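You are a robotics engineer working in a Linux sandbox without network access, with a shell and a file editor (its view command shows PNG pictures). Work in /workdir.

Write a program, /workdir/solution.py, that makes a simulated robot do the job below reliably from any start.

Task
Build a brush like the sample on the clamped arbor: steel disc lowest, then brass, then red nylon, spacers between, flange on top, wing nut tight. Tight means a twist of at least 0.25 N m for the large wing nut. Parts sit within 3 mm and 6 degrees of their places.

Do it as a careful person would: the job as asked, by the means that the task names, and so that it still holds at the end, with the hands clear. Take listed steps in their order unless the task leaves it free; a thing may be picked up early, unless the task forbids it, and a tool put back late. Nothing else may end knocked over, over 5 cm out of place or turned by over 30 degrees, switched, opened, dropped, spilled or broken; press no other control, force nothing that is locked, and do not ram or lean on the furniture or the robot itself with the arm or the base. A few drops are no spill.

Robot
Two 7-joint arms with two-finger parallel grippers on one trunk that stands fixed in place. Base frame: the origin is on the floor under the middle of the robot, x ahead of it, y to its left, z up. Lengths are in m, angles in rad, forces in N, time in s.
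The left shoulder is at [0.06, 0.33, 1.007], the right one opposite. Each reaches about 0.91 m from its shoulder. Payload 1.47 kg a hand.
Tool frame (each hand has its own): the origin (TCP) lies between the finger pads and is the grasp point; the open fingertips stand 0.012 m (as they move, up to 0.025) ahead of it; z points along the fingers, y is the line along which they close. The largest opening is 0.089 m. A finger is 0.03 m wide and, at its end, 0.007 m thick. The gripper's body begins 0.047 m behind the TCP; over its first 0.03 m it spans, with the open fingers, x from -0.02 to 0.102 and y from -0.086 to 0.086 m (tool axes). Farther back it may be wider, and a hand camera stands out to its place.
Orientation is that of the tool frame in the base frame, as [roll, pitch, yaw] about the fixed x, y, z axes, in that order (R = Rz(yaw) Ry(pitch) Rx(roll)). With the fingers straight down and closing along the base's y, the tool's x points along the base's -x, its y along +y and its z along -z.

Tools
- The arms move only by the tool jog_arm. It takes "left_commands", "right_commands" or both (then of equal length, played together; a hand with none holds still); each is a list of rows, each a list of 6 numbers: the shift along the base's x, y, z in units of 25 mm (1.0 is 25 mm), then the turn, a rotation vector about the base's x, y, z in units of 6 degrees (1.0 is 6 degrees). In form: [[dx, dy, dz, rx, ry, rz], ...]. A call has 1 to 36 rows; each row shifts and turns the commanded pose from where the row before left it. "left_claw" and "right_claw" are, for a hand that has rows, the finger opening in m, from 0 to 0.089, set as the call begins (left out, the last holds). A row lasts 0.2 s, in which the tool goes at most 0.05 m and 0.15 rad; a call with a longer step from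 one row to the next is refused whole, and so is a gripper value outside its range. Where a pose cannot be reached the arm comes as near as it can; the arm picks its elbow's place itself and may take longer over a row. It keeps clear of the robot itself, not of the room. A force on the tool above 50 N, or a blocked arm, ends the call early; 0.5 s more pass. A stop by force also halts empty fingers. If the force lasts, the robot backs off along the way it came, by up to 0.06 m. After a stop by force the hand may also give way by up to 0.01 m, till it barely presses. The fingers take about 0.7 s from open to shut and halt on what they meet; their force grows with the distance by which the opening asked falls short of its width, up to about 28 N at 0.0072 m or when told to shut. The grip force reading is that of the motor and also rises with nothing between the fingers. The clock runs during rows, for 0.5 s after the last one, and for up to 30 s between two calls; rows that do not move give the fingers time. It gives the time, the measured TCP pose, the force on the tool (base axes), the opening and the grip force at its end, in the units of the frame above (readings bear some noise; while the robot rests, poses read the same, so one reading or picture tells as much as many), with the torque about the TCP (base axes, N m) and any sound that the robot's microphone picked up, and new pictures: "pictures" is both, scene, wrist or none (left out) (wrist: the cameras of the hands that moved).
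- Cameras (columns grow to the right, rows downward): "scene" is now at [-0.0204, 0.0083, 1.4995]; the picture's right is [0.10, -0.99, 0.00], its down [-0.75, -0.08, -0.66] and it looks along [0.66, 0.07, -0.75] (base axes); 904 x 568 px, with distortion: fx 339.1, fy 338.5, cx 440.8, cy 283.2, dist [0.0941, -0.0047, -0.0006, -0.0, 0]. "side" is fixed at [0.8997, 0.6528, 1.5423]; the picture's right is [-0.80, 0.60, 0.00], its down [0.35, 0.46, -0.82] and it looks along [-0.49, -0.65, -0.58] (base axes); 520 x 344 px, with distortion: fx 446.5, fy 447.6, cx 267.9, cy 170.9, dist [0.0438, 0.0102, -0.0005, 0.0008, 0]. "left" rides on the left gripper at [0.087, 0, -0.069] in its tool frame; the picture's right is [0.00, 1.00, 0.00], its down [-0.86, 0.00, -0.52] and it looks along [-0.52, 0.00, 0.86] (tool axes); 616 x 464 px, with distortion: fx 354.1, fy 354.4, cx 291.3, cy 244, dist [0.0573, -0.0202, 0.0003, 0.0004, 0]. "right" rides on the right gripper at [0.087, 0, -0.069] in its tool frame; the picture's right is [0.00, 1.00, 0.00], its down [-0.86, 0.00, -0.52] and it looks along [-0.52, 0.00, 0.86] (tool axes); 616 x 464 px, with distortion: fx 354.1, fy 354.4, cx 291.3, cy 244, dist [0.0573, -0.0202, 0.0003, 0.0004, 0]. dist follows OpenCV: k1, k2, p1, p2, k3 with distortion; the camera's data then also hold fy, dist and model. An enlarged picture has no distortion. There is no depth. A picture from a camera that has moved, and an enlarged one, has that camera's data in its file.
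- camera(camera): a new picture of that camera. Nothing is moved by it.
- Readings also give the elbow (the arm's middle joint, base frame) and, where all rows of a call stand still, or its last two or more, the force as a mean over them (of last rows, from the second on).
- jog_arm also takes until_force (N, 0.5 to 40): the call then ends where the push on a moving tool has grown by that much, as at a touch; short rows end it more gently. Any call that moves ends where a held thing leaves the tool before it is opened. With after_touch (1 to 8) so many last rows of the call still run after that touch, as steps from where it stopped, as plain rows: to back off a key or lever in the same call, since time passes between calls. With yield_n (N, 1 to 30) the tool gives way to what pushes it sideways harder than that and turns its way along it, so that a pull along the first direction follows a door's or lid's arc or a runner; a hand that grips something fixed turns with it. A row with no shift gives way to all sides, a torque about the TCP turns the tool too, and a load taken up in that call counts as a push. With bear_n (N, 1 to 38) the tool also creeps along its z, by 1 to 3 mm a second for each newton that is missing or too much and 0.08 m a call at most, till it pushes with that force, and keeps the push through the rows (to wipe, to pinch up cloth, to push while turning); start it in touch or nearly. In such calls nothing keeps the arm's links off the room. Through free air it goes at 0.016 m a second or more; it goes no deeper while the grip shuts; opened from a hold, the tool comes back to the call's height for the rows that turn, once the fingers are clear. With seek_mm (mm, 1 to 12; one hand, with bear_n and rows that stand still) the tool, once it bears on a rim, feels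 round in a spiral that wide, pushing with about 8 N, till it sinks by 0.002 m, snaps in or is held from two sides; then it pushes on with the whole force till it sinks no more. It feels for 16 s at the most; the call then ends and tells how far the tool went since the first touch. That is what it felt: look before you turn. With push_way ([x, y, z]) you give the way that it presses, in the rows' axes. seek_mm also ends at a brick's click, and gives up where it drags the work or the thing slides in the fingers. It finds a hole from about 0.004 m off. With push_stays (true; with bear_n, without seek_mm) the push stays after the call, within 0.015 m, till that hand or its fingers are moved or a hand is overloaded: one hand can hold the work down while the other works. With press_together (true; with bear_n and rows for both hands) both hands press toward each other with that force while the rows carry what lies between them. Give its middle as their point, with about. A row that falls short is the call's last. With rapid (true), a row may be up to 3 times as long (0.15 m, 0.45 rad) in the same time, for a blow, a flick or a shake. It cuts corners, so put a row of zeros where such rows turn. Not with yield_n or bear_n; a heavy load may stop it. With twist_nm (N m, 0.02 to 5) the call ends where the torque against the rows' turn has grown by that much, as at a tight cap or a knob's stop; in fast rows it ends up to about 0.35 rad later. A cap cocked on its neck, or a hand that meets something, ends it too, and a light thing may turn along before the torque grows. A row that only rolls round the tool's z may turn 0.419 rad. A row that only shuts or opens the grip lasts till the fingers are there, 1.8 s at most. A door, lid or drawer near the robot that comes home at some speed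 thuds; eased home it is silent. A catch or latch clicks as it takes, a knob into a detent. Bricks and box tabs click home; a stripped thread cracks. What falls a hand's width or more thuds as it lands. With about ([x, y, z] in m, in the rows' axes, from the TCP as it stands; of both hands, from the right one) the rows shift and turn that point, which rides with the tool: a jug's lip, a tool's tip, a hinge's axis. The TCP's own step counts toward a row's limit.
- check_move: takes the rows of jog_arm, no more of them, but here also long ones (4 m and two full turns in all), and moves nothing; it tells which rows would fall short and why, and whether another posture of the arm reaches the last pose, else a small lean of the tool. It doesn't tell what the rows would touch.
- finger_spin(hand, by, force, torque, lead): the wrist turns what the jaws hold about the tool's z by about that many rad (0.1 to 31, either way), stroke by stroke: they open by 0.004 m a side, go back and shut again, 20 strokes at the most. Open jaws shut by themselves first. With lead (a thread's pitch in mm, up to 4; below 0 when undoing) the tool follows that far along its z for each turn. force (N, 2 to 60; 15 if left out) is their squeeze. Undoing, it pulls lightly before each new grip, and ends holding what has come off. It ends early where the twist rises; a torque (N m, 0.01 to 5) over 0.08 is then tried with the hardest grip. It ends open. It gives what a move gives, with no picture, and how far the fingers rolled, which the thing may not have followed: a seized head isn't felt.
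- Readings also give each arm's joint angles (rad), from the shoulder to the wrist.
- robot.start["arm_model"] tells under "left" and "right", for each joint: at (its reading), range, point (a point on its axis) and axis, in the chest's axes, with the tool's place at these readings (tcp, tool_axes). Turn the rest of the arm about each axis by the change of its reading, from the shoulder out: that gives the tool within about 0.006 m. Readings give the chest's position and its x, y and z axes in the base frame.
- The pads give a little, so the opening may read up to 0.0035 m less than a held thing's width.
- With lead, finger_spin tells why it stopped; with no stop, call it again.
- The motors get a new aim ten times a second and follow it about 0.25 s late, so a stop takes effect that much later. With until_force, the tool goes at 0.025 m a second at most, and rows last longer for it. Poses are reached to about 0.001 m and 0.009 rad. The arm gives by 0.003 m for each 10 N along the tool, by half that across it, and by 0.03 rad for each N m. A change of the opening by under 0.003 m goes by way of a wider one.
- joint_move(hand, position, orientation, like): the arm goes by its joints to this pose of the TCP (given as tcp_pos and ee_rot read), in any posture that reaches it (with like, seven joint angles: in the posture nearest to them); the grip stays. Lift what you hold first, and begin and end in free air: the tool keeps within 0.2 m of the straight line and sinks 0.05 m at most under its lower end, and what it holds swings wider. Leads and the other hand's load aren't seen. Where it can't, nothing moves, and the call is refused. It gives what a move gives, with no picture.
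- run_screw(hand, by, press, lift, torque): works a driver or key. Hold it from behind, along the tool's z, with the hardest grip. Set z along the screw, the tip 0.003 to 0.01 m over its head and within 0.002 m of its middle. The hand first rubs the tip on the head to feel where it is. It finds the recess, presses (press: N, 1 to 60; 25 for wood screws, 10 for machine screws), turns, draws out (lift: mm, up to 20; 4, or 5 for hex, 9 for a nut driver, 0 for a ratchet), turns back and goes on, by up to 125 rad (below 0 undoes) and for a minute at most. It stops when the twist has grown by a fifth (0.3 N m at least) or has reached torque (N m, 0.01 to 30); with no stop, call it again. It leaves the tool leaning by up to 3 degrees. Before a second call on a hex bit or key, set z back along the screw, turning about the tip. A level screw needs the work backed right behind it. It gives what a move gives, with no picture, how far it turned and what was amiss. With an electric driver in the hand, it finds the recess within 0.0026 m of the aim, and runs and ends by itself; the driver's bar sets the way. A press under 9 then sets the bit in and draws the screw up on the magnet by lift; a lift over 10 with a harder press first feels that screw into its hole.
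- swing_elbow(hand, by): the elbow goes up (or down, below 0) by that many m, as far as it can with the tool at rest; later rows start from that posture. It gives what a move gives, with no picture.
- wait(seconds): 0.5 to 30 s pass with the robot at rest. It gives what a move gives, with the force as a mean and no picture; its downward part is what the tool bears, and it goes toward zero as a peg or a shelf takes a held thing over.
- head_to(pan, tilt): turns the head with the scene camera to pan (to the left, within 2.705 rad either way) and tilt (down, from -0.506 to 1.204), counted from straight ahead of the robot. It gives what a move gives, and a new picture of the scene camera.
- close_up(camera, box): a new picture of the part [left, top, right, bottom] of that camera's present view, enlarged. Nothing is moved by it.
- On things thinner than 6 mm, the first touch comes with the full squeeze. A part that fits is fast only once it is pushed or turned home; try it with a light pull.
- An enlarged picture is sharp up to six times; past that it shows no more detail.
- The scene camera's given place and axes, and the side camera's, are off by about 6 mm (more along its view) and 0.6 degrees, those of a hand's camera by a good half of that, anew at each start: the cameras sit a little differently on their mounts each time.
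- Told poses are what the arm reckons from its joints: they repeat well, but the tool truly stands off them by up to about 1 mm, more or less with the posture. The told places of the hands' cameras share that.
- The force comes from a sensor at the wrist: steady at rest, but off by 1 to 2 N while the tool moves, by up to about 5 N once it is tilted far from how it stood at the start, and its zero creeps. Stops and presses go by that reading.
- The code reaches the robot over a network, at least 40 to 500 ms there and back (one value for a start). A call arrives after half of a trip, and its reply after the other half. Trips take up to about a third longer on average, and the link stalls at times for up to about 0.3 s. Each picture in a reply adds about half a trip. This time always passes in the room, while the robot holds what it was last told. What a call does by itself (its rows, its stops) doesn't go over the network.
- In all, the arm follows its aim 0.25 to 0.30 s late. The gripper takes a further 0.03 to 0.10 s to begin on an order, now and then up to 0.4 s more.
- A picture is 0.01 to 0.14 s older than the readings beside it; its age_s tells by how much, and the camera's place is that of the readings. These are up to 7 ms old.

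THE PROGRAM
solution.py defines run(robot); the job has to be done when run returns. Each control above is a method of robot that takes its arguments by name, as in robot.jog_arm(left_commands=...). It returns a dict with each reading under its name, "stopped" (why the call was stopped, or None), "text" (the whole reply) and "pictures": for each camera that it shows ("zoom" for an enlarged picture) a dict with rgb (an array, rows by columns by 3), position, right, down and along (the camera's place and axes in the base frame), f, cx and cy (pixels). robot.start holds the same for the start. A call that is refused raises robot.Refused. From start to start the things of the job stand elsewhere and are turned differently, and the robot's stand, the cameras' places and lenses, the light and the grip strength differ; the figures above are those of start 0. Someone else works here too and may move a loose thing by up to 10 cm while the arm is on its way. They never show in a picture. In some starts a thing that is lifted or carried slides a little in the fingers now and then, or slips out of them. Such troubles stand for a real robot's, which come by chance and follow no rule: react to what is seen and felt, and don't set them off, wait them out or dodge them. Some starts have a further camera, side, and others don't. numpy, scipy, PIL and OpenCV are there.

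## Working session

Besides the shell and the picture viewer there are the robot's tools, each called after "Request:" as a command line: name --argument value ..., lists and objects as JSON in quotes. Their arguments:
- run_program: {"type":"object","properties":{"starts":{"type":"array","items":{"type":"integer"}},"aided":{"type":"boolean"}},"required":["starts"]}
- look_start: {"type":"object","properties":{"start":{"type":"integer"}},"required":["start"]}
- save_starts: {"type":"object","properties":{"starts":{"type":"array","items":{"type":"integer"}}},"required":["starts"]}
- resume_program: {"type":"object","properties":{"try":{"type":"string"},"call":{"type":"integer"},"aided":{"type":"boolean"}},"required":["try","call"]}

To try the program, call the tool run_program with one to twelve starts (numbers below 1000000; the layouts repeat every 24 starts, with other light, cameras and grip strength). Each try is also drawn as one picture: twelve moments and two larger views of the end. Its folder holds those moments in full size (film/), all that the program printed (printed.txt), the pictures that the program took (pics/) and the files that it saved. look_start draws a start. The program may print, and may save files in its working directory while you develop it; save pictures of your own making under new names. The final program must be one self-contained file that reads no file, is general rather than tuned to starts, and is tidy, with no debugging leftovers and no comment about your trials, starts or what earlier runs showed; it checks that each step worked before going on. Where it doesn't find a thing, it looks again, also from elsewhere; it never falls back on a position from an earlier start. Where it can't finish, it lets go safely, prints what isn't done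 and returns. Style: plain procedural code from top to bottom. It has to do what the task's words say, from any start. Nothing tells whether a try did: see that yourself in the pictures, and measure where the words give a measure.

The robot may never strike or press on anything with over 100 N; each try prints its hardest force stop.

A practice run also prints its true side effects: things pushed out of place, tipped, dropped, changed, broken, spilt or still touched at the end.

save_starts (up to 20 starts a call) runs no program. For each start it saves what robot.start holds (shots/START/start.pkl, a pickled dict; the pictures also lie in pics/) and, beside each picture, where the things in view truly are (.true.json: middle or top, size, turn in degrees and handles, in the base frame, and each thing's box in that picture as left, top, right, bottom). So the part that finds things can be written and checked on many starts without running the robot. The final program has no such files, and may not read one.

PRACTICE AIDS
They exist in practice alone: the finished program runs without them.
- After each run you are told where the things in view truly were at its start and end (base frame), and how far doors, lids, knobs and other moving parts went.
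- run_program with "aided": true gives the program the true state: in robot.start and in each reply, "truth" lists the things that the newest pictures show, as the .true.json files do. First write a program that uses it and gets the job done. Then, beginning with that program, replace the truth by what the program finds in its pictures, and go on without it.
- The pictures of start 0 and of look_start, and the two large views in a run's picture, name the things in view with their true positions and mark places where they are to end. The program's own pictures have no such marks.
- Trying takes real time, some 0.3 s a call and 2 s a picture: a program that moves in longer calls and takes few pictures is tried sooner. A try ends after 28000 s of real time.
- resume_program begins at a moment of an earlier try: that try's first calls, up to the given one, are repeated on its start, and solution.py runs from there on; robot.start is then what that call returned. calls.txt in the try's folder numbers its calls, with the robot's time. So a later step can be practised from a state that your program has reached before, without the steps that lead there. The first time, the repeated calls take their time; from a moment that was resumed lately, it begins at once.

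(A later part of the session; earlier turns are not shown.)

Request:
run_program --starts '[252,253,254,255,256,257,258,259,260,261,262,263]' --aided true

```text
start 252: the program ran to its end; ended at 942 s after 351 calls; force stops 0; side effects: none; picture: runs/032_start252/film.png
truly, at the start (base frame, m): steel brush disc middle [0.49, 0.178, 0.855], turned -57.0 degrees; arbor spacer middle [0.536, 0.102, 0.854], turned 133.0 degrees; brass brush disc middle [0.628, 0.316, 0.855], turned -109.0 degrees; arbor spacer middle [0.461, 0.254, 0.854], turned -75.0 degrees; nylon brush disc middle [0.695, 0.134, 0.855], turned -97.0 degrees; clamping flange middle [0.562, 0.029, 0.854], turned -74.0 degrees; large wing nut middle [0.576, -0.113, 0.861], turned -62.0 degrees
truly, at the end (base frame, m): steel brush disc middle [0.595, 0.09, 0.905], turned 96.0 degrees; arbor spacer middle [0.595, 0.09, 0.933], turned -42.0 degrees; brass brush disc middle [0.595, 0.09, 0.924], turned -128.0 degrees; arbor spacer middle [0.595, 0.09, 0.914], turned -94.0 degrees; nylon brush disc middle [0.595, 0.089, 0.943], turned 143.0 degrees; clamping flange middle [0.595, 0.09, 0.952], turned 49.0 degrees; large wing nut middle [0.595, 0.09, 0.967], turned -63.0 degrees
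truly, parts that move: wire wheel switch turns from 0 (shut) to 35 (open) degrees: -0 at the start, -0 to -0 on the way, -0 at the end; wire wheel turns from 0 (shut) to 360 (open) degrees: 0 at the start, 0 to 0 on the way, 0 at the end
Setback: the steel part no longer lies flat under the hand
The brush is built and its wing nut is tight.

start 253: the program ran to its end; ended at 790 s after 328 calls; force stops 0; side effects: none; picture: runs/032_start253/film.png
truly, at the start (base frame, m): steel brush disc middle [0.432, 0.053, 0.855], turned -107.0 degrees; arbor spacer middle [0.493, -0.139, 0.854], turned -80.0 degrees; brass brush disc middle [0.509, 0.234, 0.855], turned -92.0 degrees; arbor spacer middle [0.585, 0.226, 0.854], turned 2.0 degrees; nylon brush disc middle [0.574, 0.115, 0.855], turned 87.0 degrees; clamping flange middle [0.496, -0.053, 0.854], turned -84.0 degrees; large wing nut middle [0.477, -0.225, 0.861], turned -57.0 degrees; safety goggles middle [0.68, -0.12, 0.887], turned -90.0 degrees; mounted brush sample middle [0.635, -0.269, 0.915], turned -113.0 degrees
truly, at the end (base frame, m): steel brush disc middle [0.545, -0.01, 0.905], turned -136.0 degrees; arbor spacer middle [0.545, -0.01, 0.914], turned -46.0 degrees; brass brush disc middle [0.545, -0.01, 0.924], turned -106.0 degrees; arbor spacer middle [0.545, -0.01, 0.933], turned 72.0 degrees; nylon brush disc middle [0.545, -0.01, 0.943], turned 63.0 degrees; clamping flange middle [0.545, -0.01, 0.952], turned 45.0 degrees; large wing nut middle [0.545, -0.01, 0.967], turned -93.0 degrees
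truly, parts that move: wire wheel switch turns from 0 (shut) to 35 (open) degrees: -0 at the start, -0 to -0 on the way, -0 at the end; wire wheel turns from 0 (shut) to 360 (open) degrees: 0 at the start, 0 to 0 on the way, 0 at the end
Setback: the left arm was stopped on its way
The brush is built and its wing nut is tight.

start 254: the program ran to its end; ended at 671 s after 304 calls; force stops 0; side effects: none; picture: runs/032_start254/film.png
truly, at the start (base frame, m): steel brush disc middle [0.385, 0.179, 0.855], turned -59.0 degrees; arbor spacer middle [0.418, -0.047, 0.854], turned -78.0 degrees; brass brush disc middle [0.512, 0.315, 0.855], turned 11.0 degrees; arbor spacer middle [0.433, 0.299, 0.854], turned -65.0 degrees; nylon brush disc middle [0.473, 0.185, 0.855], turned -80.0 degrees; clamping flange middle [0.364, 0.075, 0.854], turned -59.0 degrees; large wing nut middle [0.483, -0.152, 0.861], turned -1.0 degrees; mounted brush sample middle [0.394, -0.176, 0.915], turned -82.0 degrees; safety goggles middle [0.63, -0.02, 0.887], turned -90.0 degrees
truly, at the end (base frame, m): steel brush disc middle [0.495, 0.09, 0.905], turned -75.0 degrees; arbor spacer middle [0.495, 0.09, 0.933], turned -74.0 degrees; brass brush disc middle [0.495, 0.09, 0.924], turned 5.0 degrees; arbor spacer middle [0.495, 0.09, 0.914], turned -85.0 degrees; nylon brush disc middle [0.495, 0.09, 0.943], turned 156.0 degrees; clamping flange middle [0.495, 0.09, 0.952], turned 86.0 degrees; large wing nut middle [0.495, 0.09, 0.967], turned -49.0 degrees; mounted brush sample middle [0.394, -0.176, 0.915], turned -82.0 degrees
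truly, parts that move: wire wheel switch turns from 0 (shut) to 35 (open) degrees: -0 at the start, -0 to -0 on the way, -0 at the end; wire wheel turns from 0 (shut) to 360 (open) degrees: 0 at the start, 0 to 0 on the way, 0 at the end
The brush is built and its wing nut is tight.

start 255: the program ran to its end; ended at 691 s after 309 calls; force stops 0; side effects: none; picture: runs/032_start255/film.png
truly, at the start (base frame, m): steel brush disc middle [0.408, -0.073, 0.855], turned -115.0 degrees; arbor spacer middle [0.474, -0.169, 0.854], turned -154.0 degrees; brass brush disc middle [0.578, 0.092, 0.855], turned -85.0 degrees; arbor spacer middle [0.456, 0.069, 0.854], turned -152.0 degrees; nylon brush disc middle [0.555, -0.032, 0.855], turned -79.0 degrees; clamping flange middle [0.494, -0.254, 0.854], turned -116.0 degrees; large wing nut middle [0.397, -0.239, 0.861], turned -83.0 degrees; mounted brush sample middle [0.593, -0.37, 0.915], turned -110.0 degrees; steel bar middle [0.64, 0.08, 0.856], turned -90.0 degrees; safety goggles middle [0.68, -0.22, 0.887], turned -90.0 degrees
truly, at the end (base frame, m): steel brush disc middle [0.545, -0.11, 0.905], turned 92.0 degrees; arbor spacer middle [0.545, -0.11, 0.933], turned -3.0 degrees; brass brush disc middle [0.545, -0.11, 0.924], turned -61.0 degrees; arbor spacer middle [0.545, -0.11, 0.914], turned -114.0 degrees; nylon brush disc middle [0.545, -0.11, 0.943], turned -147.0 degrees; clamping flange middle [0.545, -0.11, 0.952], turned -179.0 degrees; large wing nut middle [0.545, -0.11, 0.967], turned -179.0 degrees; mounted brush sample middle [0.593, -0.37, 0.915], turned -110.0 degrees
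truly, parts that move: wire wheel switch turns from 0 (shut) to 35 (open) degrees: -0 at the start, -0 to -0 on the way, -0 at the end; wire wheel turns from 0 (shut) to 360 (open) degrees: 0 at the start, 0 to 0 on the way, 0 at the end
Setback: the flange part no longer lies flat under the hand
The brush is built and its wing nut is tight.

start 256: the program ran to its end; ended at 774 s after 345 calls; force stops 0; side effects: none; picture: runs/032_start256/film.png
truly, at the start (base frame, m): steel brush disc middle [0.41, 0.024, 0.855], turned -80.0 degrees; arbor spacer middle [0.465, -0.18, 0.854], turned -105.0 degrees; brass brush disc middle [0.498, 0.14, 0.855], turned -107.0 degrees; arbor spacer middle [0.359, 0.155, 0.854], turned -89.0 degrees; nylon brush disc middle [0.587, -0.036, 0.855], turned -54.0 degrees; clamping flange middle [0.42, -0.087, 0.854], turned -12.0 degrees; large wing nut middle [0.5, -0.288, 0.861], turned -80.0 degrees; mounted brush sample middle [0.425, -0.322, 0.915], turned -96.0 degrees; safety goggles middle [0.63, -0.17, 0.887], turned -90.0 degrees
truly, at the end (base frame, m): steel brush disc middle [0.495, -0.06, 0.905], turned -28.0 degrees; arbor spacer middle [0.495, -0.06, 0.914], turned -125.0 degrees; brass brush disc middle [0.495, -0.06, 0.924], turned -117.0 degrees; arbor spacer middle [0.495, -0.06, 0.933], turned -64.0 degrees; nylon brush disc middle [0.495, -0.06, 0.943], turned -76.0 degrees; clamping flange middle [0.495, -0.06, 0.952], turned -157.0 degrees; large wing nut middle [0.495, -0.06, 0.967], turned -30.0 degrees; mounted brush sample middle [0.425, -0.322, 0.915], turned -96.0 degrees
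truly, parts that move: wire wheel switch turns from 0 (shut) to 35 (open) degrees: -0 at the start, -0 to -0 on the way, -0 at the end; wire wheel turns from 0 (shut) to 360 (open) degrees: 0 at the start, 0 to 0 on the way, 0 at the end
Setback: the right arm was stopped on its way
The brush is built and its wing nut is tight.

start 257: the program ran to its end; ended at 866 s after 337 calls; force stops 0; side effects: none; picture: runs/032_start257/film.png
truly, at the start (base frame, m): steel brush disc middle [0.4, 0.14, 0.855], turned -98.0 degrees; arbor spacer middle [0.411, -0.089, 0.854], turned -105.0 degrees; brass brush disc middle [0.478, 0.281, 0.855], turned 89.0 degrees; arbor spacer middle [0.369, 0.205, 0.854], turned -125.0 degrees; nylon brush disc middle [0.482, 0.149, 0.855], turned -85.0 degrees; clamping flange middle [0.51, -0.047, 0.854], turned -126.0 degrees; large wing nut middle [0.36, -0.15, 0.861], turned -105.0 degrees; mounted brush sample middle [0.483, -0.15, 0.915], turned -95.0 degrees; safety goggles middle [0.63, -0.07, 0.887], turned -90.0 degrees; steel bar middle [0.59, 0.23, 0.856], turned -90.0 degrees
truly, at the end (base frame, m): steel brush disc middle [0.495, 0.04, 0.905], turned -108.0 degrees; arbor spacer middle [0.495, 0.04, 0.933], turned 39.0 degrees; brass brush disc middle [0.495, 0.04, 0.924], turned 83.0 degrees; arbor spacer middle [0.495, 0.04, 0.914], turned -161.0 degrees; nylon brush disc middle [0.495, 0.04, 0.943], turned -76.0 degrees; clamping flange middle [0.495, 0.04, 0.952], turned -136.0 degrees; large wing nut middle [0.495, 0.04, 0.967], turned -83.0 degrees
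truly, parts that move: wire wheel switch turns from 0 (shut) to 35 (open) degrees: -0 at the start, -0 to -0 on the way, -0 at the end; wire wheel turns from 0 (shut) to 360 (open) degrees: 0 at the start, 0 to 0 on the way, 0 at the end
Setback: the brass part slipped out of the fingers
Setback: the brass part no longer lies flat under the hand
The brush is built and its wing nut is tight.

start 258: the program ran to its end; ended at 802 s after 350 calls; force stops 0; side effects: none; picture: runs/032_start258/film.png
truly, at the start (base frame, m): steel brush disc middle [0.614, 0.165, 0.855], turned -120.0 degrees; arbor spacer middle [0.564, -0.031, 0.854], turned -86.0 degrees; brass brush disc middle [0.691, 0.314, 0.855], turned -103.0 degrees; arbor spacer middle [0.584, 0.318, 0.854], turned -15.0 degrees; nylon brush disc middle [0.702, 0.194, 0.855], turned 75.0 degrees; clamping flange middle [0.685, -0.039, 0.854], turned -73.0 degrees; large wing nut middle [0.626, 0.049, 0.861], turned -96.0 degrees; mounted brush sample middle [0.695, -0.176, 0.915], turned -100.0 degrees
truly, at the end (base frame, m): steel brush disc middle [0.695, 0.09, 0.905], turned -116.0 degrees; arbor spacer middle [0.695, 0.09, 0.933], turned -97.0 degrees; brass brush disc middle [0.695, 0.09, 0.924], turned -127.0 degrees; arbor spacer middle [0.695, 0.089, 0.914], turned -29.0 degrees; nylon brush disc middle [0.695, 0.09, 0.943], turned 11.0 degrees; clamping flange middle [0.695, 0.089, 0.952], turned 120.0 degrees; large wing nut middle [0.695, 0.09, 0.967], turned -37.0 degrees
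truly, parts that move: wire wheel switch turns from 0 (shut) to 35 (open) degrees: -0 at the start, -0 to -0 on the way, -0 at the end; wire wheel turns from 0 (shut) to 360 (open) degrees: 0 at the start, 0 to 0 on the way, 0 at the end
Setback: the steel part no longer lies flat under the hand
The brush is built and its wing nut is tight.

start 259: the program ran to its end; ended at 688 s after 302 calls; force stops 0; side effects: none; picture: runs/032_start259/film.png
truly, at the start (base frame, m): steel brush disc middle [0.446, 0.133, 0.855], turned -59.0 degrees; arbor spacer middle [0.435, -0.013, 0.854], turned -57.0 degrees; brass brush disc middle [0.5, 0.335, 0.855], turned -85.0 degrees; arbor spacer middle [0.462, 0.228, 0.854], turned 2.0 degrees; nylon brush disc middle [0.547, 0.203, 0.855], turned -108.0 degrees; clamping flange middle [0.647, 0.109, 0.854], turned 170.0 degrees; large wing nut middle [0.48, -0.084, 0.861], turned -65.0 degrees; mounted brush sample middle [0.491, -0.169, 0.915], turned -99.0 degrees
truly, at the end (base frame, m): steel brush disc middle [0.545, 0.09, 0.905], turned -81.0 degrees; arbor spacer middle [0.545, 0.09, 0.933], turned -68.0 degrees; brass brush disc middle [0.545, 0.09, 0.924], turned -83.0 degrees; arbor spacer middle [0.545, 0.09, 0.914], turned 1.0 degrees; nylon brush disc middle [0.545, 0.09, 0.943], turned -75.0 degrees; clamping flange middle [0.545, 0.09, 0.952], turned 86.0 degrees; large wing nut middle [0.545, 0.09, 0.967], turned -78.0 degrees
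truly, parts that move: wire wheel switch turns from 0 (shut) to 35 (open) degrees: -0 at the start, -0 to -0 on the way, -0 at the end; wire wheel turns from 0 (shut) to 360 (open) degrees: 0 at the start, 0 to 0 on the way, 0 at the end
The brush is built and its wing nut is tight.

start 260: the program ran to its end; ended at 751 s after 299 calls; force stops 0; side effects: none; picture: runs/032_start260/film.png
truly, at the start (base frame, m): steel brush disc middle [0.399, -0.014, 0.855], turned -94.0 degrees; arbor spacer middle [0.402, -0.136, 0.854], turned 87.0 degrees; brass brush disc middle [0.517, 0.203, 0.855], turned -64.0 degrees; arbor spacer middle [0.387, 0.213, 0.854], turned -79.0 degrees; nylon brush disc middle [0.503, 0.073, 0.855], turned -106.0 degrees; clamping flange middle [0.479, -0.134, 0.854], turned -65.0 degrees; large wing nut middle [0.422, -0.222, 0.861], turned -102.0 degrees; mounted brush sample middle [0.498, -0.275, 0.915], turned -89.0 degrees; safety goggles middle [0.63, -0.12, 0.887], turned -90.0 degrees; steel bar middle [0.59, 0.18, 0.856], turned -90.0 degrees; steel bar middle [0.64, 0.18, 0.856], turned -87.0 degrees
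truly, at the end (base frame, m): steel brush disc middle [0.495, -0.01, 0.905], turned -95.0 degrees; arbor spacer middle [0.495, -0.01, 0.914], turned 80.0 degrees; brass brush disc middle [0.495, -0.01, 0.924], turned -89.0 degrees; arbor spacer middle [0.495, -0.01, 0.933], turned -104.0 degrees; nylon brush disc middle [0.495, -0.01, 0.943], turned 140.0 degrees; clamping flange middle [0.495, -0.01, 0.952], turned 76.0 degrees; large wing nut middle [0.495, -0.01, 0.967], turned 62.0 degrees; mounted brush sample middle [0.498, -0.275, 0.915], turned -89.0 degrees
truly, parts that move: wire wheel switch turns from 0 (shut) to 35 (open) degrees: -0 at the start, -0 to -0 on the way, -0 at the end; wire wheel turns from 0 (shut) to 360 (open) degrees: 0 at the start, 0 to 0 on the way, 0 at the end
The brush is built and its wing nut is tight.

start 261: the program ran to its end; ended at 779 s after 308 calls; force stops 0; side effects: none; picture: runs/032_start261/film.png
truly, at the start (base frame, m): steel brush disc middle [0.528, -0.006, 0.855], turned -80.0 degrees; arbor spacer middle [0.515, -0.086, 0.854], turned -62.0 degrees; brass brush disc middle [0.613, 0.187, 0.855], turned -95.0 degrees; arbor spacer middle [0.537, 0.219, 0.854], turned -102.0 degrees; nylon brush disc middle [0.526, 0.105, 0.855], turned -55.0 degrees; clamping flange middle [0.601, -0.119, 0.854], turned -171.0 degrees; large wing nut middle [0.447, -0.071, 0.861], turned -61.0 degrees; mounted brush sample middle [0.6, -0.271, 0.915], turned -115.0 degrees; safety goggles middle [0.73, -0.12, 0.887], turned -90.0 degrees
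truly, at the end (base frame, m): steel brush disc middle [0.595, -0.01, 0.905], turned 76.0 degrees; arbor spacer middle [0.595, -0.01, 0.914], turned -104.0 degrees; brass brush disc middle [0.595, -0.01, 0.924], turned -104.0 degrees; arbor spacer middle [0.595, -0.01, 0.933], turned -120.0 degrees; nylon brush disc middle [0.595, -0.01, 0.943], turned -64.0 degrees; clamping flange middle [0.595, -0.01, 0.952], turned -23.0 degrees; large wing nut middle [0.595, -0.01, 0.967], turned -68.0 degrees
truly, parts that move: wire wheel switch turns from 0 (shut) to 35 (open) degrees: -0 at the start, -0 to -0 on the way, -0 at the end; wire wheel turns from 0 (shut) to 360 (open) degrees: 0 at the start, 0 to 0 on the way, 0 at the end
The brush is built and its wing nut is tight.

start 262: the program ran to its end; ended at 1279 s after 498 calls; force stops 0; side effects: none; picture: runs/032_start262/film.png
truly, at the start (base frame, m): steel brush disc middle [0.582, -0.098, 0.855], turned -118.0 degrees; arbor spacer middle [0.491, -0.168, 0.854], turned -120.0 degrees; brass brush disc middle [0.662, 0.118, 0.855], turned -105.0 degrees; arbor spacer middle [0.618, 0.055, 0.854], turned -85.0 degrees; nylon brush disc middle [0.601, -0.017, 0.855], turned -83.0 degrees; clamping flange middle [0.624, -0.183, 0.854], turned -86.0 degrees; large wing nut middle [0.554, -0.265, 0.861], turned 18.0 degrees; mounted brush sample middle [0.567, -0.346, 0.915], turned -67.0 degrees
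truly, at the end (base frame, m): steel brush disc middle [0.645, -0.11, 0.905], turned -116.0 degrees; arbor spacer middle [0.645, -0.11, 0.914], turned 170.0 degrees; brass brush disc middle [0.645, -0.11, 0.924], turned -105.0 degrees; arbor spacer middle [0.645, -0.11, 0.933], turned -103.0 degrees; nylon brush disc middle [0.645, -0.11, 0.943], turned -161.0 degrees; clamping flange middle [0.645, -0.11, 0.952], turned 70.0 degrees; large wing nut middle [0.645, -0.11, 0.967], turned -59.0 degrees; mounted brush sample middle [0.567, -0.346, 0.915], turned -67.0 degrees
truly, parts that move: wire wheel switch turns from 0 (shut) to 35 (open) degrees: -0 at the start, -0 to -0 on the way, -0 at the end; wire wheel turns from 0 (shut) to 360 (open) degrees: 0 at the start, 0 to 0 on the way, 0 at the end
Setback: the right arm was stopped on its way
Setback: the brass part slipped out of the fingers
Setback: the brass part slipped out of the fingers
Setback: the brass part slipped out of the fingers
Setback: the nylon part slipped out of the fingers
The brush is built and its wing nut is tight.

start 263: the program ran to its end; ended at 702 s after 318 calls; force stops 0; side effects: none; picture: runs/032_start263/film.png
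truly, at the start (base frame, m): steel brush disc middle [0.415, -0.12, 0.855], turned -125.0 degrees; arbor spacer middle [0.4, -0.216, 0.854], turned -118.0 degrees; brass brush disc middle [0.571, 0.103, 0.855], turned -91.0 degrees; arbor spacer middle [0.396, -0.014, 0.854], turned -65.0 degrees; nylon brush disc middle [0.528, -0.002, 0.855], turned 178.0 degrees; clamping flange middle [0.552, -0.239, 0.854], turned -59.0 degrees; large wing nut middle [0.475, -0.289, 0.861], turned -85.0 degrees; steel bar middle [0.64, 0.08, 0.856], turned -90.0 degrees; safety goggles middle [0.68, -0.22, 0.887], turned -90.0 degrees; mounted brush sample middle [0.621, -0.365, 0.915], turned -115.0 degrees; steel bar middle [0.69, 0.08, 0.856], turned -87.0 degrees
truly, at the end (base frame, m): steel brush disc middle [0.545, -0.11, 0.905], turned 77.0 degrees; arbor spacer middle [0.545, -0.11, 0.933], turned -81.0 degrees; brass brush disc middle [0.545, -0.11, 0.924], turned -23.0 degrees; arbor spacer middle [0.545, -0.11, 0.914], turned 84.0 degrees; nylon brush disc middle [0.545, -0.11, 0.943], turned 116.0 degrees; clamping flange middle [0.545, -0.11, 0.952], turned 161.0 degrees; large wing nut middle [0.545, -0.11, 0.967], turned 167.0 degrees; mounted brush sample middle [0.621, -0.365, 0.915], turned -115.0 degrees
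truly, parts that move: wire wheel switch turns from 0 (shut) to 35 (open) degrees: -0 at the start, -0 to -0 on the way, -0 at the end; wire wheel turns from 0 (shut) to 360 (open) degrees: 0 at the start, 0 to 0 on the way, 0 at the end
The brush is built and its wing nut is tight.
```

```bash
cd /workdir; for s in 253 256 262; do echo == $s; n=$(grep "stopped on its way" runs/032_start$s/log.txt | head -1 | sed 's/\[\([0-9]*\)\].*/\1/'); grep -B2 -A4 "stopped on its way" runs/032_start$s/log.txt | cut -c1-160; awk -v n=$n '$1>n-3 && $1<n+3' runs/032_start$s/moves.txt | cut -c1-400; done; echo; cat runs/032_start262/log.txt | cut -c1-140 | head -90
```

```text
== 253
[59] grip spacer None [0.01 0.  ] 0.0
[62] close 0.0 [ 0.57 -0.04] 0.95
[69] PRINT Setback: the left arm was stopped on its way
[74] felt 2.07
[78] grip spacer None [-1.19  0.  ] 0.0
[81] close 0.0 [ 0.41 -0.22] 0.93
[90] held spacer [-2.66  0.06 17.6 ] 0.44 26.6
67 squeeze l 176.4 [0.5871, 0.2264, 0.8767] [3.14, 0.0, 0.009] F [0.2, -0.1, 0.4] Tz 0.01 w 0.0221 q [0.684, 0.365, -0.541, 1.897, 0.232, 0.941, 0.044] {'left_claw': 0.0019999999999999983} []
68 move l 179.4 [0.5868, 0.226, 1.0407] [-3.134, -0.002, 0.008] F [-0.1, 0.1, -0.1] Tz 0.02 w 0.0216 q [0.679, 0.23, -0.552, 1.58, 0.115, 1.365, 0.124] {} []
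69 move l 181.7 [0.5584, 0.0561, 1.0431] [3.138, -0.004, -0.075] F [0.9, -0.1, 0.3] Tz 0.03 w 0.0023 q [0.864, 0.344, -0.457, 1.417, 0.154, 1.412, 0.332] {} ['heard: thud', 'stopped in row 8 (left hand): the held thing left the tool; the commanded pose is now the measured one']
70 let_go l 183.5 [0.557, 0.0569, 1.0412] [-3.142, -0.003, -0.08] F [0.2, -0.2, 0.2] Tz 0.02 w 0.0357 q [0.866, 0.34, -0.456, 1.428, 0.148, 1.407, 0.328] {'left_claw': 0.036} []
71 move l 185.3 [0.5459, -0.0115, 1.0408] [-3.141, 0.002, -0.405] F [0.1, 0.0, 0.5] Tz 0.02 w 0.0136 q [0.871, 0.447, -0.361, 1.265, 0.154, 1.459, 0.119] {'left_claw': 0.014} []
== 256
[51] grip spacer None [0.02 0.  ] 0.06
[54] close 0.0 [ 0.66 -0.36] 0.95
[61] PRINT Setback: the right arm was stopped on its way
[65] felt 1.85
[69] grip spacer None [0.93 0.  ] 0.01
[72] close 0.0 [0.43 0.91] 0.9
[81] held spacer [ 0.19 -0.27 17.5 ] 0.45 26.5
59 squeeze r 149.7 [0.3589, 0.1555, 0.8764] [3.141, -0.002, 0.012] F [-0.8, 0.1, -0.5] Tz -0.01 w 0.022 q [0.668, 0.452, 0.408, 1.747, -0.211, 0.984, 1.147] {'right_claw': 0.0019999999999999983} []
60 move r 152.5 [0.3588, 0.1558, 1.0408] [3.141, -0.002, 0.01] F [-0.5, -0.1, -0.5] Tz 0.0 w 0.022 q [0.679, 0.351, 0.433, 1.41, -0.148, 1.412, 1.101] {} []
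61 move r 155.2 [0.4953, -0.0608, 1.0395] [3.141, 0.0, 1.116] F [-0.2, -0.1, 0.0] Tz 0.0 w 0.002 q [0.237, 0.119, 0.34, 1.696, -0.042, 1.333, -0.531] {} ['heard: thud', 'stopped in row 11 (right hand): the held thing left the tool; the commanded pose is now the measured one']
62 let_go r 156.8 [0.4954, -0.0608, 1.0395] [3.141, 0.0, 1.116] F [-0.4, 0.0, -0.1] Tz 0.0 w 0.036 q [0.237, 0.119, 0.34, 1.696, -0.042, 1.333, -0.531] {'right_claw': 0.036} []
63 move r 158.6 [0.4942, -0.0593, 1.0397] [3.14, 0.0, 0.581] F [-0.2, -0.2, -0.4] Tz -0.01 w 0.014 q [0.264, 0.117, 0.314, 1.698, -0.038, 1.332, 0.005] {'right_claw': 0.014} []
== 262
[49] grip spacer None [1.04 0.  ] 0.0
[52] close 0.0 [0.27 0.47] 0.9
[59] PRINT Setback: the right arm was stopped on its way
[66] felt 1.98
[70] grip spacer None [1.57 0.  ] 1.48
[73] close 0.0 [0.12 0.83] 0.88
[82] held spacer [-0.84  0.19 17.8 ] 0.48 26.8
57 squeeze r 143.6 [0.6178, 0.0561, 0.8763] [3.138, -0.002, 1.04] F [-0.1, 0.1, 0.4] Tz 0.0 w 0.0219 q [0.545, 0.841, 0.11, 1.07, -0.089, 1.232, -0.394] {'right_claw': 0.0019999999999999983} []
58 move r 146.9 [0.6171, 0.0555, 1.04] [3.113, -0.066, 1.04] F [0.0, 0.0, 0.2] Tz -0.01 w 0.0219 q [0.564, 0.841, 0.117, 0.614, -0.087, 1.618, -0.408] {} []
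59 move r 149.5 [0.644, -0.1098, 1.0406] [3.138, 0.0, 0.634] F [-0.1, -0.1, 0.2] Tz 0.0 w 0.0024 q [0.34, 0.571, 0.035, 1.044, -0.021, 1.527, -0.264] {} ['heard: thud', 'stopped in row 8 (right hand): the held thing left the tool; the commanded pose is now the measured one']
60 let_go r 151.2 [0.6441, -0.1098, 1.0405] [3.138, 0.0, 0.634] F [0.1, 0.0, 0.1] Tz 0.0 w 0.0356 q [0.34, 0.571, 0.035, 1.044, -0.021, 1.527, -0.264] {'right_claw': 0.036} []
61 move r 152.9 [0.6432, -0.1096, 1.0397] [-3.14, -0.002, 0.371] F [-0.1, 0.0, 0.2] Tz -0.01 w 0.0135 q [0.363, 0.565, -0.003, 1.056, 0.003, 1.52, -0.012] {'right_claw': 0.014} []

[22] survey right 849.95 [ 643.68 -109.86] ['brass', 'spacer', 'nylon', 'steel', 'flange', 'spacer', 'nut']
[25] grip steel None [0.28 0.  ] 0.35
[28] close 0.0 [ 1.12 -0.42] 0.62
[37] held steel [-0.35  0.23 13.94] 0.54 23.94
[39] tip steel -12.09
[40] seat steel 0.21
[45] felt 9.78
[49] grip spacer None [1.04 0.  ] 0.0
[52] close 0.0 [0.27 0.47] 0.9
[59] PRINT Setback: the right arm was stopped on its way
[66] felt 1.98
[70] grip spacer None [1.57 0.  ] 1.48
[73] close 0.0 [0.12 0.83] 0.88
[82] held spacer [-0.84  0.19 17.8 ] 0.48 26.8
[87] tip spacer -12.35
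[88] seat spacer 32.95
[89] seek -0.05
[89] seat spacer -0.05
[94] felt 8.78
[118] grip brass None [-0.21  0.  ] 0.0
[121] close 0.0 [-0.47 -0.4 ] 0.78
[127] PRINT Setback: the brass part slipped out of the fingers
[132] grip brass None [-0.27  0.  ] 0.0
[135] close 0.0 [ 0.11 -0.59] 0.78
[142] aside [0.67 0.02] 0.49 0.0 0.01
[145] down 137.05
[147] aside [0.54 0.03] 0.09 0.0 0.0
[151] down 2.25
[159] grip brass None [0.2 0. ] 0.14
[162] close 0.0 [ 1.   -0.71] 0.75
[168] PRINT Setback: the brass part slipped out of the fingers
[172] grip brass None [0.5 0. ] 0.01
[175] close 0.0 [ 0.11 -0.49] 0.76
[181] PRINT Setback: the brass part slipped out of the fingers
[186] grip brass None [0.44 0.  ] 0.01
[189] close 0.0 [ 0.59 -0.21] 0.75
[198] held brass [ 0.12  0.15 14.14] 0.63 24.14
[200] tip brass -12.29
[201] seat brass -0.09
[206] felt 9.78
[209] toppled spacer 0.5 [(array([ 0.64, -0.03]), np.float64(4.4))]
[211] toppled spacer 0.62 [(array([ 0.64, -0.03]), np.float64(1.3))]
[212] grip spacer 1.3 [ 2.51 -0.4 ] 3.88
[221] aside [0.67 0.02] -1.65 -0.4 0.35
[225] down 0.77
[229] toppled spacer 0.75 [(array([0.67, 0.02]), np.float64(0.4))]
[230] grip spacer 0.4 [0.37 0.17] 1.77
[239] aside [0.67 0.02] 1.64 0.17 0.46
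[243] down 0.58
[247] toppled spacer 0.72 [(array([0.67, 0.02]), np.float64(2.2))]
[248] grip spacer 2.2 [0.02 0.  ] 2.07
[257] aside [0.67 0.02] 0.13 0.0 0.02
[260] down 61.04
[262] aside [ 0.54 -0.19] 1.8 0.0 0.02
[266] down -0.86
[273] grip spacer None [-0.44  0.  ] 0.35
[276] close 0.0 [ 0.61 -0.76] 0.95
[285] held spacer [-0.63 -0.06 17.8 ] 0.48 26.8
[287] tip spacer -10.55
[288] seat spacer -0.65
[293] felt 8.78
[297] grip nylon None [2.07 0.  ] 0.02
[300] close 0.0 [0.49 0.51] 0.71
[306] PRINT Setback: the nylon part slipped out of the fingers
[310] grip nylon None [2.1 0. ] 0.03
[313] close 0.0 [0.09 0.31] 0.71
[322] held nylon [-1.65 -0.05 14.15] 0.63 24.14
[325] tip nylon -11.99
[326] seat nylon -0.19
[331] felt 9.88
[335] grip flange None [-2.22  0.  ] 0.31
[338] close 0.0 [-0.31 -1.03] 0.96
[348] held flange [-2.34  0.06 17.89] 0.56 25.9
[352] tip flange -12.75
[353] seat flange -0.15
[361] felt 7.78
[365] grip nut None [0.94 0.  ] 0.95
[368] close 0.0 [0.74 1.12] 0.7
[379] held nut [-0.91 -0.16 16.7 ] 0.34 26.7
[381] tip nut -6.25
[381] seat nut -0.25
[386] wings 1.72
[389] felt 18.78
[398] pressed 8.67 8.55
[403] pressed 7.93 7.35
[410] pressed 7.18 6.65
[416] stroke 6.43 False
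[421] stroke 5.68 False
[426] stroke 4.93 False
[433] stroke 4.18 False
```

```bash
cd /workdir && awk '($1>=140 && $1<=152) || ($1>=254 && $1<=267) || ($1>=83 && $1<=90)' runs/032_start262/moves.txt | cut -c1-330; grep -h "down" runs/032*/log.txt | tr '\n' ' '; echo; grep -h "held" runs/03[12]*/log.txt | awk '{print $3, $(NF-1)}' | sort -k1,1 -k2,2n | awk '{a[$1]=a[$1]" "$2} END{for(k in a) print k, substr(a[k],1,60)}'; grep -h "felt" runs/03[12]*/log.txt | awk '{printf "%d\n", $3+0.5}' | sort -n | uniq -c | tr '\n' ';'
```

```text
83 move r 205.2 [0.6447, -0.1106, 1.008] [-3.138, 0.005, 0.339] F [0.0, 0.2, 0.2] Tz 0.01 w 0.0219 q [0.398, 0.559, -0.061, 1.157, 0.037, 1.431, 0.002] {} []
84 move r 206.7 [0.6439, -0.109, 1.0077] [3.14, -0.004, 0.347] F [0.0, 0.1, 0.2] Tz 0.0 w 0.0219 q [0.401, 0.546, -0.061, 1.178, 0.031, 1.414, -0.002] {} []
85 move r 208.2 [0.6451, -0.1093, 1.0078] [-3.138, 0.003, 0.347] F [0.1, 0.1, 0.4] Tz 0.01 w 0.0219 q [0.398, 0.562, -0.059, 1.154, 0.035, 1.431, -0.005] {} []
86 move r 209.7 [0.6438, -0.1103, 1.0081] [3.14, -0.003, 0.348] F [-0.1, -0.1, 0.1] Tz 0.0 w 0.0219 q [0.401, 0.545, -0.061, 1.182, 0.031, 1.412, -0.003] {} []
87 move r 214.0 [0.6445, -0.1095, 0.9854] [3.139, -0.007, 0.347] F [2.8, 0.8, 0.1] Tz 0.0 w 0.0219 q [0.401, 0.541, -0.059, 1.251, 0.03, 1.344, -0.003] {'until_force': 4} []
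88 move r 216.3 [0.6451, -0.1098, 0.9697] [-3.138, 0.004, 0.347] F [1.3, 0.1, -0.5] Tz 0.0 w 0.0219 q [0.398, 0.555, -0.056, 1.271, 0.033, 1.319, -0.005] {'until_force': 4} ["stopped in row 7 (right hand): the force on the tool changed by as much as was asked; the commanded pose now lies on the row's line, as far along as the to
89 thread_on r 232.9 [0.645, -0.1096, 0.9367] [3.135, 0.005, 0.338] F [1.2, 0.0, 1.4] Tz -0.01 w 0.0219 q [0.401, 0.567, -0.054, 1.346, 0.023, 1.234, 0.009] {'bear_n': 4, 'seek_mm': 5} ['the right tool went since the first touch: [0.0, 0.0002, -0.0001]', 'stopped in row 4 (right hand): it sank and bears again, or is held from tw
90 let_go r 234.7 [0.645, -0.1096, 0.9367] [3.135, 0.005, 0.338] F [0.4, 0.0, -0.1] Tz -0.01 w 0.0359 q [0.401, 0.567, -0.054, 1.346, 0.023, 1.234, 0.009] {'right_claw': 0.036} []
140 squeeze l 354.1 [0.6606, 0.1219, 0.8744] [3.137, -0.002, -0.27] F [0.1, -0.1, 0.0] Tz -0.03 w 0.0521 q [0.342, 0.649, -0.014, 1.395, 0.016, 1.096, 0.054] {'left_claw': 0.032} []
141 move l 357.1 [0.6603, 0.1222, 1.0399] [3.137, -0.002, -0.27] F [-0.1, -0.2, -0.8] Tz -0.02 w 0.0521 q [0.337, 0.632, -0.009, 0.948, 0.01, 1.56, 0.059] {} []
142 move l 360.1 [0.6707, 0.0212, 1.0401] [3.133, -0.096, -0.33] F [0.1, -0.2, -1.0] Tz -0.02 w 0.0521 q [0.464, 0.845, 0.016, 0.613, -0.017, 1.59, 0.143] {} []
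143 move l 362.7 [0.6726, 0.0222, 1.0406] [3.093, -0.08, 0.026] F [0.0, -0.2, -0.9] Tz -0.02 w 0.0521 q [0.471, 0.867, -0.024, 0.567, 0.024, 1.613, 0.483] {} []
144 move l 364.2 [0.6712, 0.0223, 1.0401] [3.102, -0.091, 0.033] F [0.0, -0.1, -0.9] Tz -0.01 w 0.0521 q [0.48, 0.831, -0.031, 0.635, 0.016, 1.576, 0.494] {} []
145 move l 366.5 [0.6711, 0.0225, 1.01] [3.103, -0.073, 0.033] F [0.0, -0.2, -0.9] Tz -0.02 w 0.0321 q [0.48, 0.785, -0.028, 0.799, 0.019, 1.473, 0.492] {'until_force': 4} ['heard: thud', 'stopped in row 8 (left hand): the held thing left the tool; the commanded pose is now the measured one']
146 move l 369.1 [0.6709, 0.0225, 1.0403] [3.101, -0.077, 0.035] F [0.0, -0.2, -0.5] Tz -0.02 w 0.0321 q [0.475, 0.876, -0.026, 0.552, 0.019, 1.627, 0.494] {} []
147 move l 371.4 [0.5355, 0.0301, 1.0404] [3.14, -0.004, -0.459] F [-0.1, -0.4, -0.3] Tz -0.02 w 0.0321 q [0.506, 0.291, 0.068, 1.463, -0.019, 1.384, 0.117] {} []
148 move l 373.5 [0.5367, 0.0301, 1.0402] [3.14, -0.003, -0.475] F [0.0, -0.2, -0.2] Tz -0.03 w 0.0321 q [0.504, 0.295, 0.07, 1.456, -0.019, 1.386, 0.099] {} []
149 move l 375.0 [0.5352, 0.0303, 1.04] [3.136, 0.005, -0.475] F [0.1, -0.4, -0.3] Tz -0.02 w 0.0321 q [0.503, 0.298, 0.07, 1.452, -0.016, 1.396, 0.098] {} []
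150 move l 382.7 [0.5353, 0.0304, 0.8801] [-3.135, 0.002, -0.474] F [-0.2, -0.2, 0.0] Tz -0.02 w 0.0321 q [0.503, 0.393, 0.072, 1.782, -0.04, 0.969, 0.115] {'until_force': 4} []
151 move l 385.4 [0.5351, 0.0299, 0.8752] [3.14, -0.001, -0.475] F [-0.2, -0.2, 0.3] Tz -0.02 w 0.0321 q [0.497, 0.398, 0.073, 1.791, -0.033, 0.953, 0.11] {'until_force': 3} ["stopped in row 9 (left hand): the force on the tool changed by as much as was asked; the commanded pose now lies on the row's line, as far along as the to
152 let_go l 387.2 [0.5351, 0.0299, 0.8752] [3.14, -0.002, -0.48] F [0.0, -0.3, -0.3] Tz -0.02 w 0.0659 q [0.497, 0.398, 0.075, 1.792, -0.033, 0.951, 0.105] {'left_claw': 0.066} []
254 move r 674.8 [0.6713, 0.0222, 0.8762] [-3.141, 0.0, 0.01] F [-0.3, -0.5, 0.0] Tz 0.0 w 0.0359 q [0.492, 1.031, 0.079, 0.731, -0.068, 1.381, 0.534] {} []
255 take r 676.3 [0.6713, 0.0222, 0.8764] [-3.141, 0.0, 0.01] F [-0.3, -0.4, 0.0] Tz 0.0 w 0.0092 q [0.492, 1.031, 0.079, 0.731, -0.068, 1.381, 0.534] {'right_claw': 0.0} []
256 move r 679.4 [0.6708, 0.0218, 1.0401] [-3.065, -0.143, 0.009] F [-0.3, -0.5, 0.0] Tz -0.01 w 0.0092 q [0.499, 0.885, 0.077, 0.564, -0.066, 1.534, 0.527] {} []
257 move r 682.4 [0.6714, 0.0223, 1.0403] [-3.137, -0.171, 0.537] F [-0.5, -0.4, -0.1] Tz -0.01 w 0.0092 q [0.469, 0.86, 0.148, 0.613, -0.11, 1.503, 0.017] {} []
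258 move r 684.6 [0.6718, 0.022, 1.0405] [3.119, -0.166, 0.661] F [-0.3, -0.4, -0.2] Tz -0.01 w 0.0092 q [0.471, 0.88, 0.159, 0.576, -0.127, 1.524, -0.103] {} []
259 move r 686.1 [0.6719, 0.0219, 1.0394] [3.119, -0.166, 0.653] F [-0.4, -0.3, -0.2] Tz -0.01 w 0.0092 q [0.471, 0.874, 0.157, 0.59, -0.127, 1.515, -0.093] {} []
260 move r 691.5 [0.6719, 0.022, 0.9359] [3.135, -0.054, 0.653] F [-0.4, -0.4, -0.8] Tz -0.01 w 0.0 q [0.461, 0.942, 0.154, 0.738, -0.127, 1.412, -0.087] {'until_force': 4} ['stopped in row 23 (right hand): the held thing left the tool; the commanded pose is now the measured one']
261 move r 695.0 [0.6718, 0.0219, 1.0404] [3.115, -0.171, 0.656] F [-0.3, -0.4, -0.1] Tz -0.01 w 0.0 q [0.469, 0.859, 0.154, 0.616, -0.127, 1.501, -0.094] {} []
262 move r 698.1 [0.544, -0.1941, 1.04] [-3.138, -0.004, 0.558] F [-0.1, -0.5, -0.3] Tz -0.01 w 0.0 q [0.176, 0.079, 0.101, 1.74, -0.003, 1.321, -0.281] {} []
263 move r 702.3 [0.5439, -0.1945, 1.0397] [3.138, 0.002, 2.073] F [-0.5, -0.3, -0.1] Tz -0.01 w 0.0 q [0.127, 0.077, 0.152, 1.744, -0.012, 1.318, -1.791] {} []
264 move r 703.8 [0.5438, -0.1939, 1.04] [-3.138, -0.004, 2.08] F [-0.4, -0.6, -0.2] Tz -0.01 w 0.0 q [0.127, 0.084, 0.154, 1.731, -0.01, 1.332, -1.798] {} []
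265 move r 711.6 [0.5439, -0.1933, 0.8835] [3.14, 0.002, 2.073] F [-0.3, -0.7, 0.0] Tz 0.0 w 0.0 q [0.129, 0.204, 0.152, 2.042, -0.04, 0.895, -1.768] {'until_force': 4} []
266 move r 714.6 [0.5441, -0.1938, 0.874] [3.14, 0.002, 2.073] F [-0.5, -0.3, 0.1] Tz -0.01 w 0.0 q [0.129, 0.22, 0.152, 2.053, -0.044, 0.871, -1.766] {'until_force': 3} ["stopped in row 11 (right hand): the force on the tool changed by as much as was asked; the commanded pose now lies on the row's line, as far along as the tool
267 let_go r 716.6 [0.5441, -0.1938, 0.8742] [3.14, 0.0, 2.073] F [-0.5, -0.4, 0.4] Tz -0.01 w 0.0359 q [0.129, 0.22, 0.152, 2.053, -0.044, 0.871, -1.766] {'right_claw': 0.036} []
[51] down 0.33 [147] down 0.08 [209] down 1.85 [210] down -0.46 [202] down 1.53 [145] down 137.05 [151] down 2.25 [225] down 0.77 [243] down 0.58 [260] down 61.04 [266] down -0.86 [63] down 1.04 
flange  0.54 0.55 0.56 0.56 0.56 0.57 0.57 0.57 0.57 0.57 0.58 0.58
spacer  0.33 0.35 0.35 0.36 0.38 0.41 0.41 0.42 0.43 0.43 0.43 0.43
nut  0.21 0.21 0.22 0.22 0.22 0.23 0.26 0.26 0.26 0.29 0.29 0.29
steel  0.49 0.52 0.52 0.52 0.53 0.53 0.53 0.53 0.53 0.53 0.54 0.54
nylon  0.63 0.64 0.64 0.64 0.64 0.65 0.65 0.65 0.65 0.66 0.66 0.66
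brass  0.62 0.62 0.63 0.63 0.63 0.64 0.64 0.64 0.65 0.65 0.65 0.65
      3 2;      3 7;     27 8;     64 9;     70 10;      7 18;     16 19;
```

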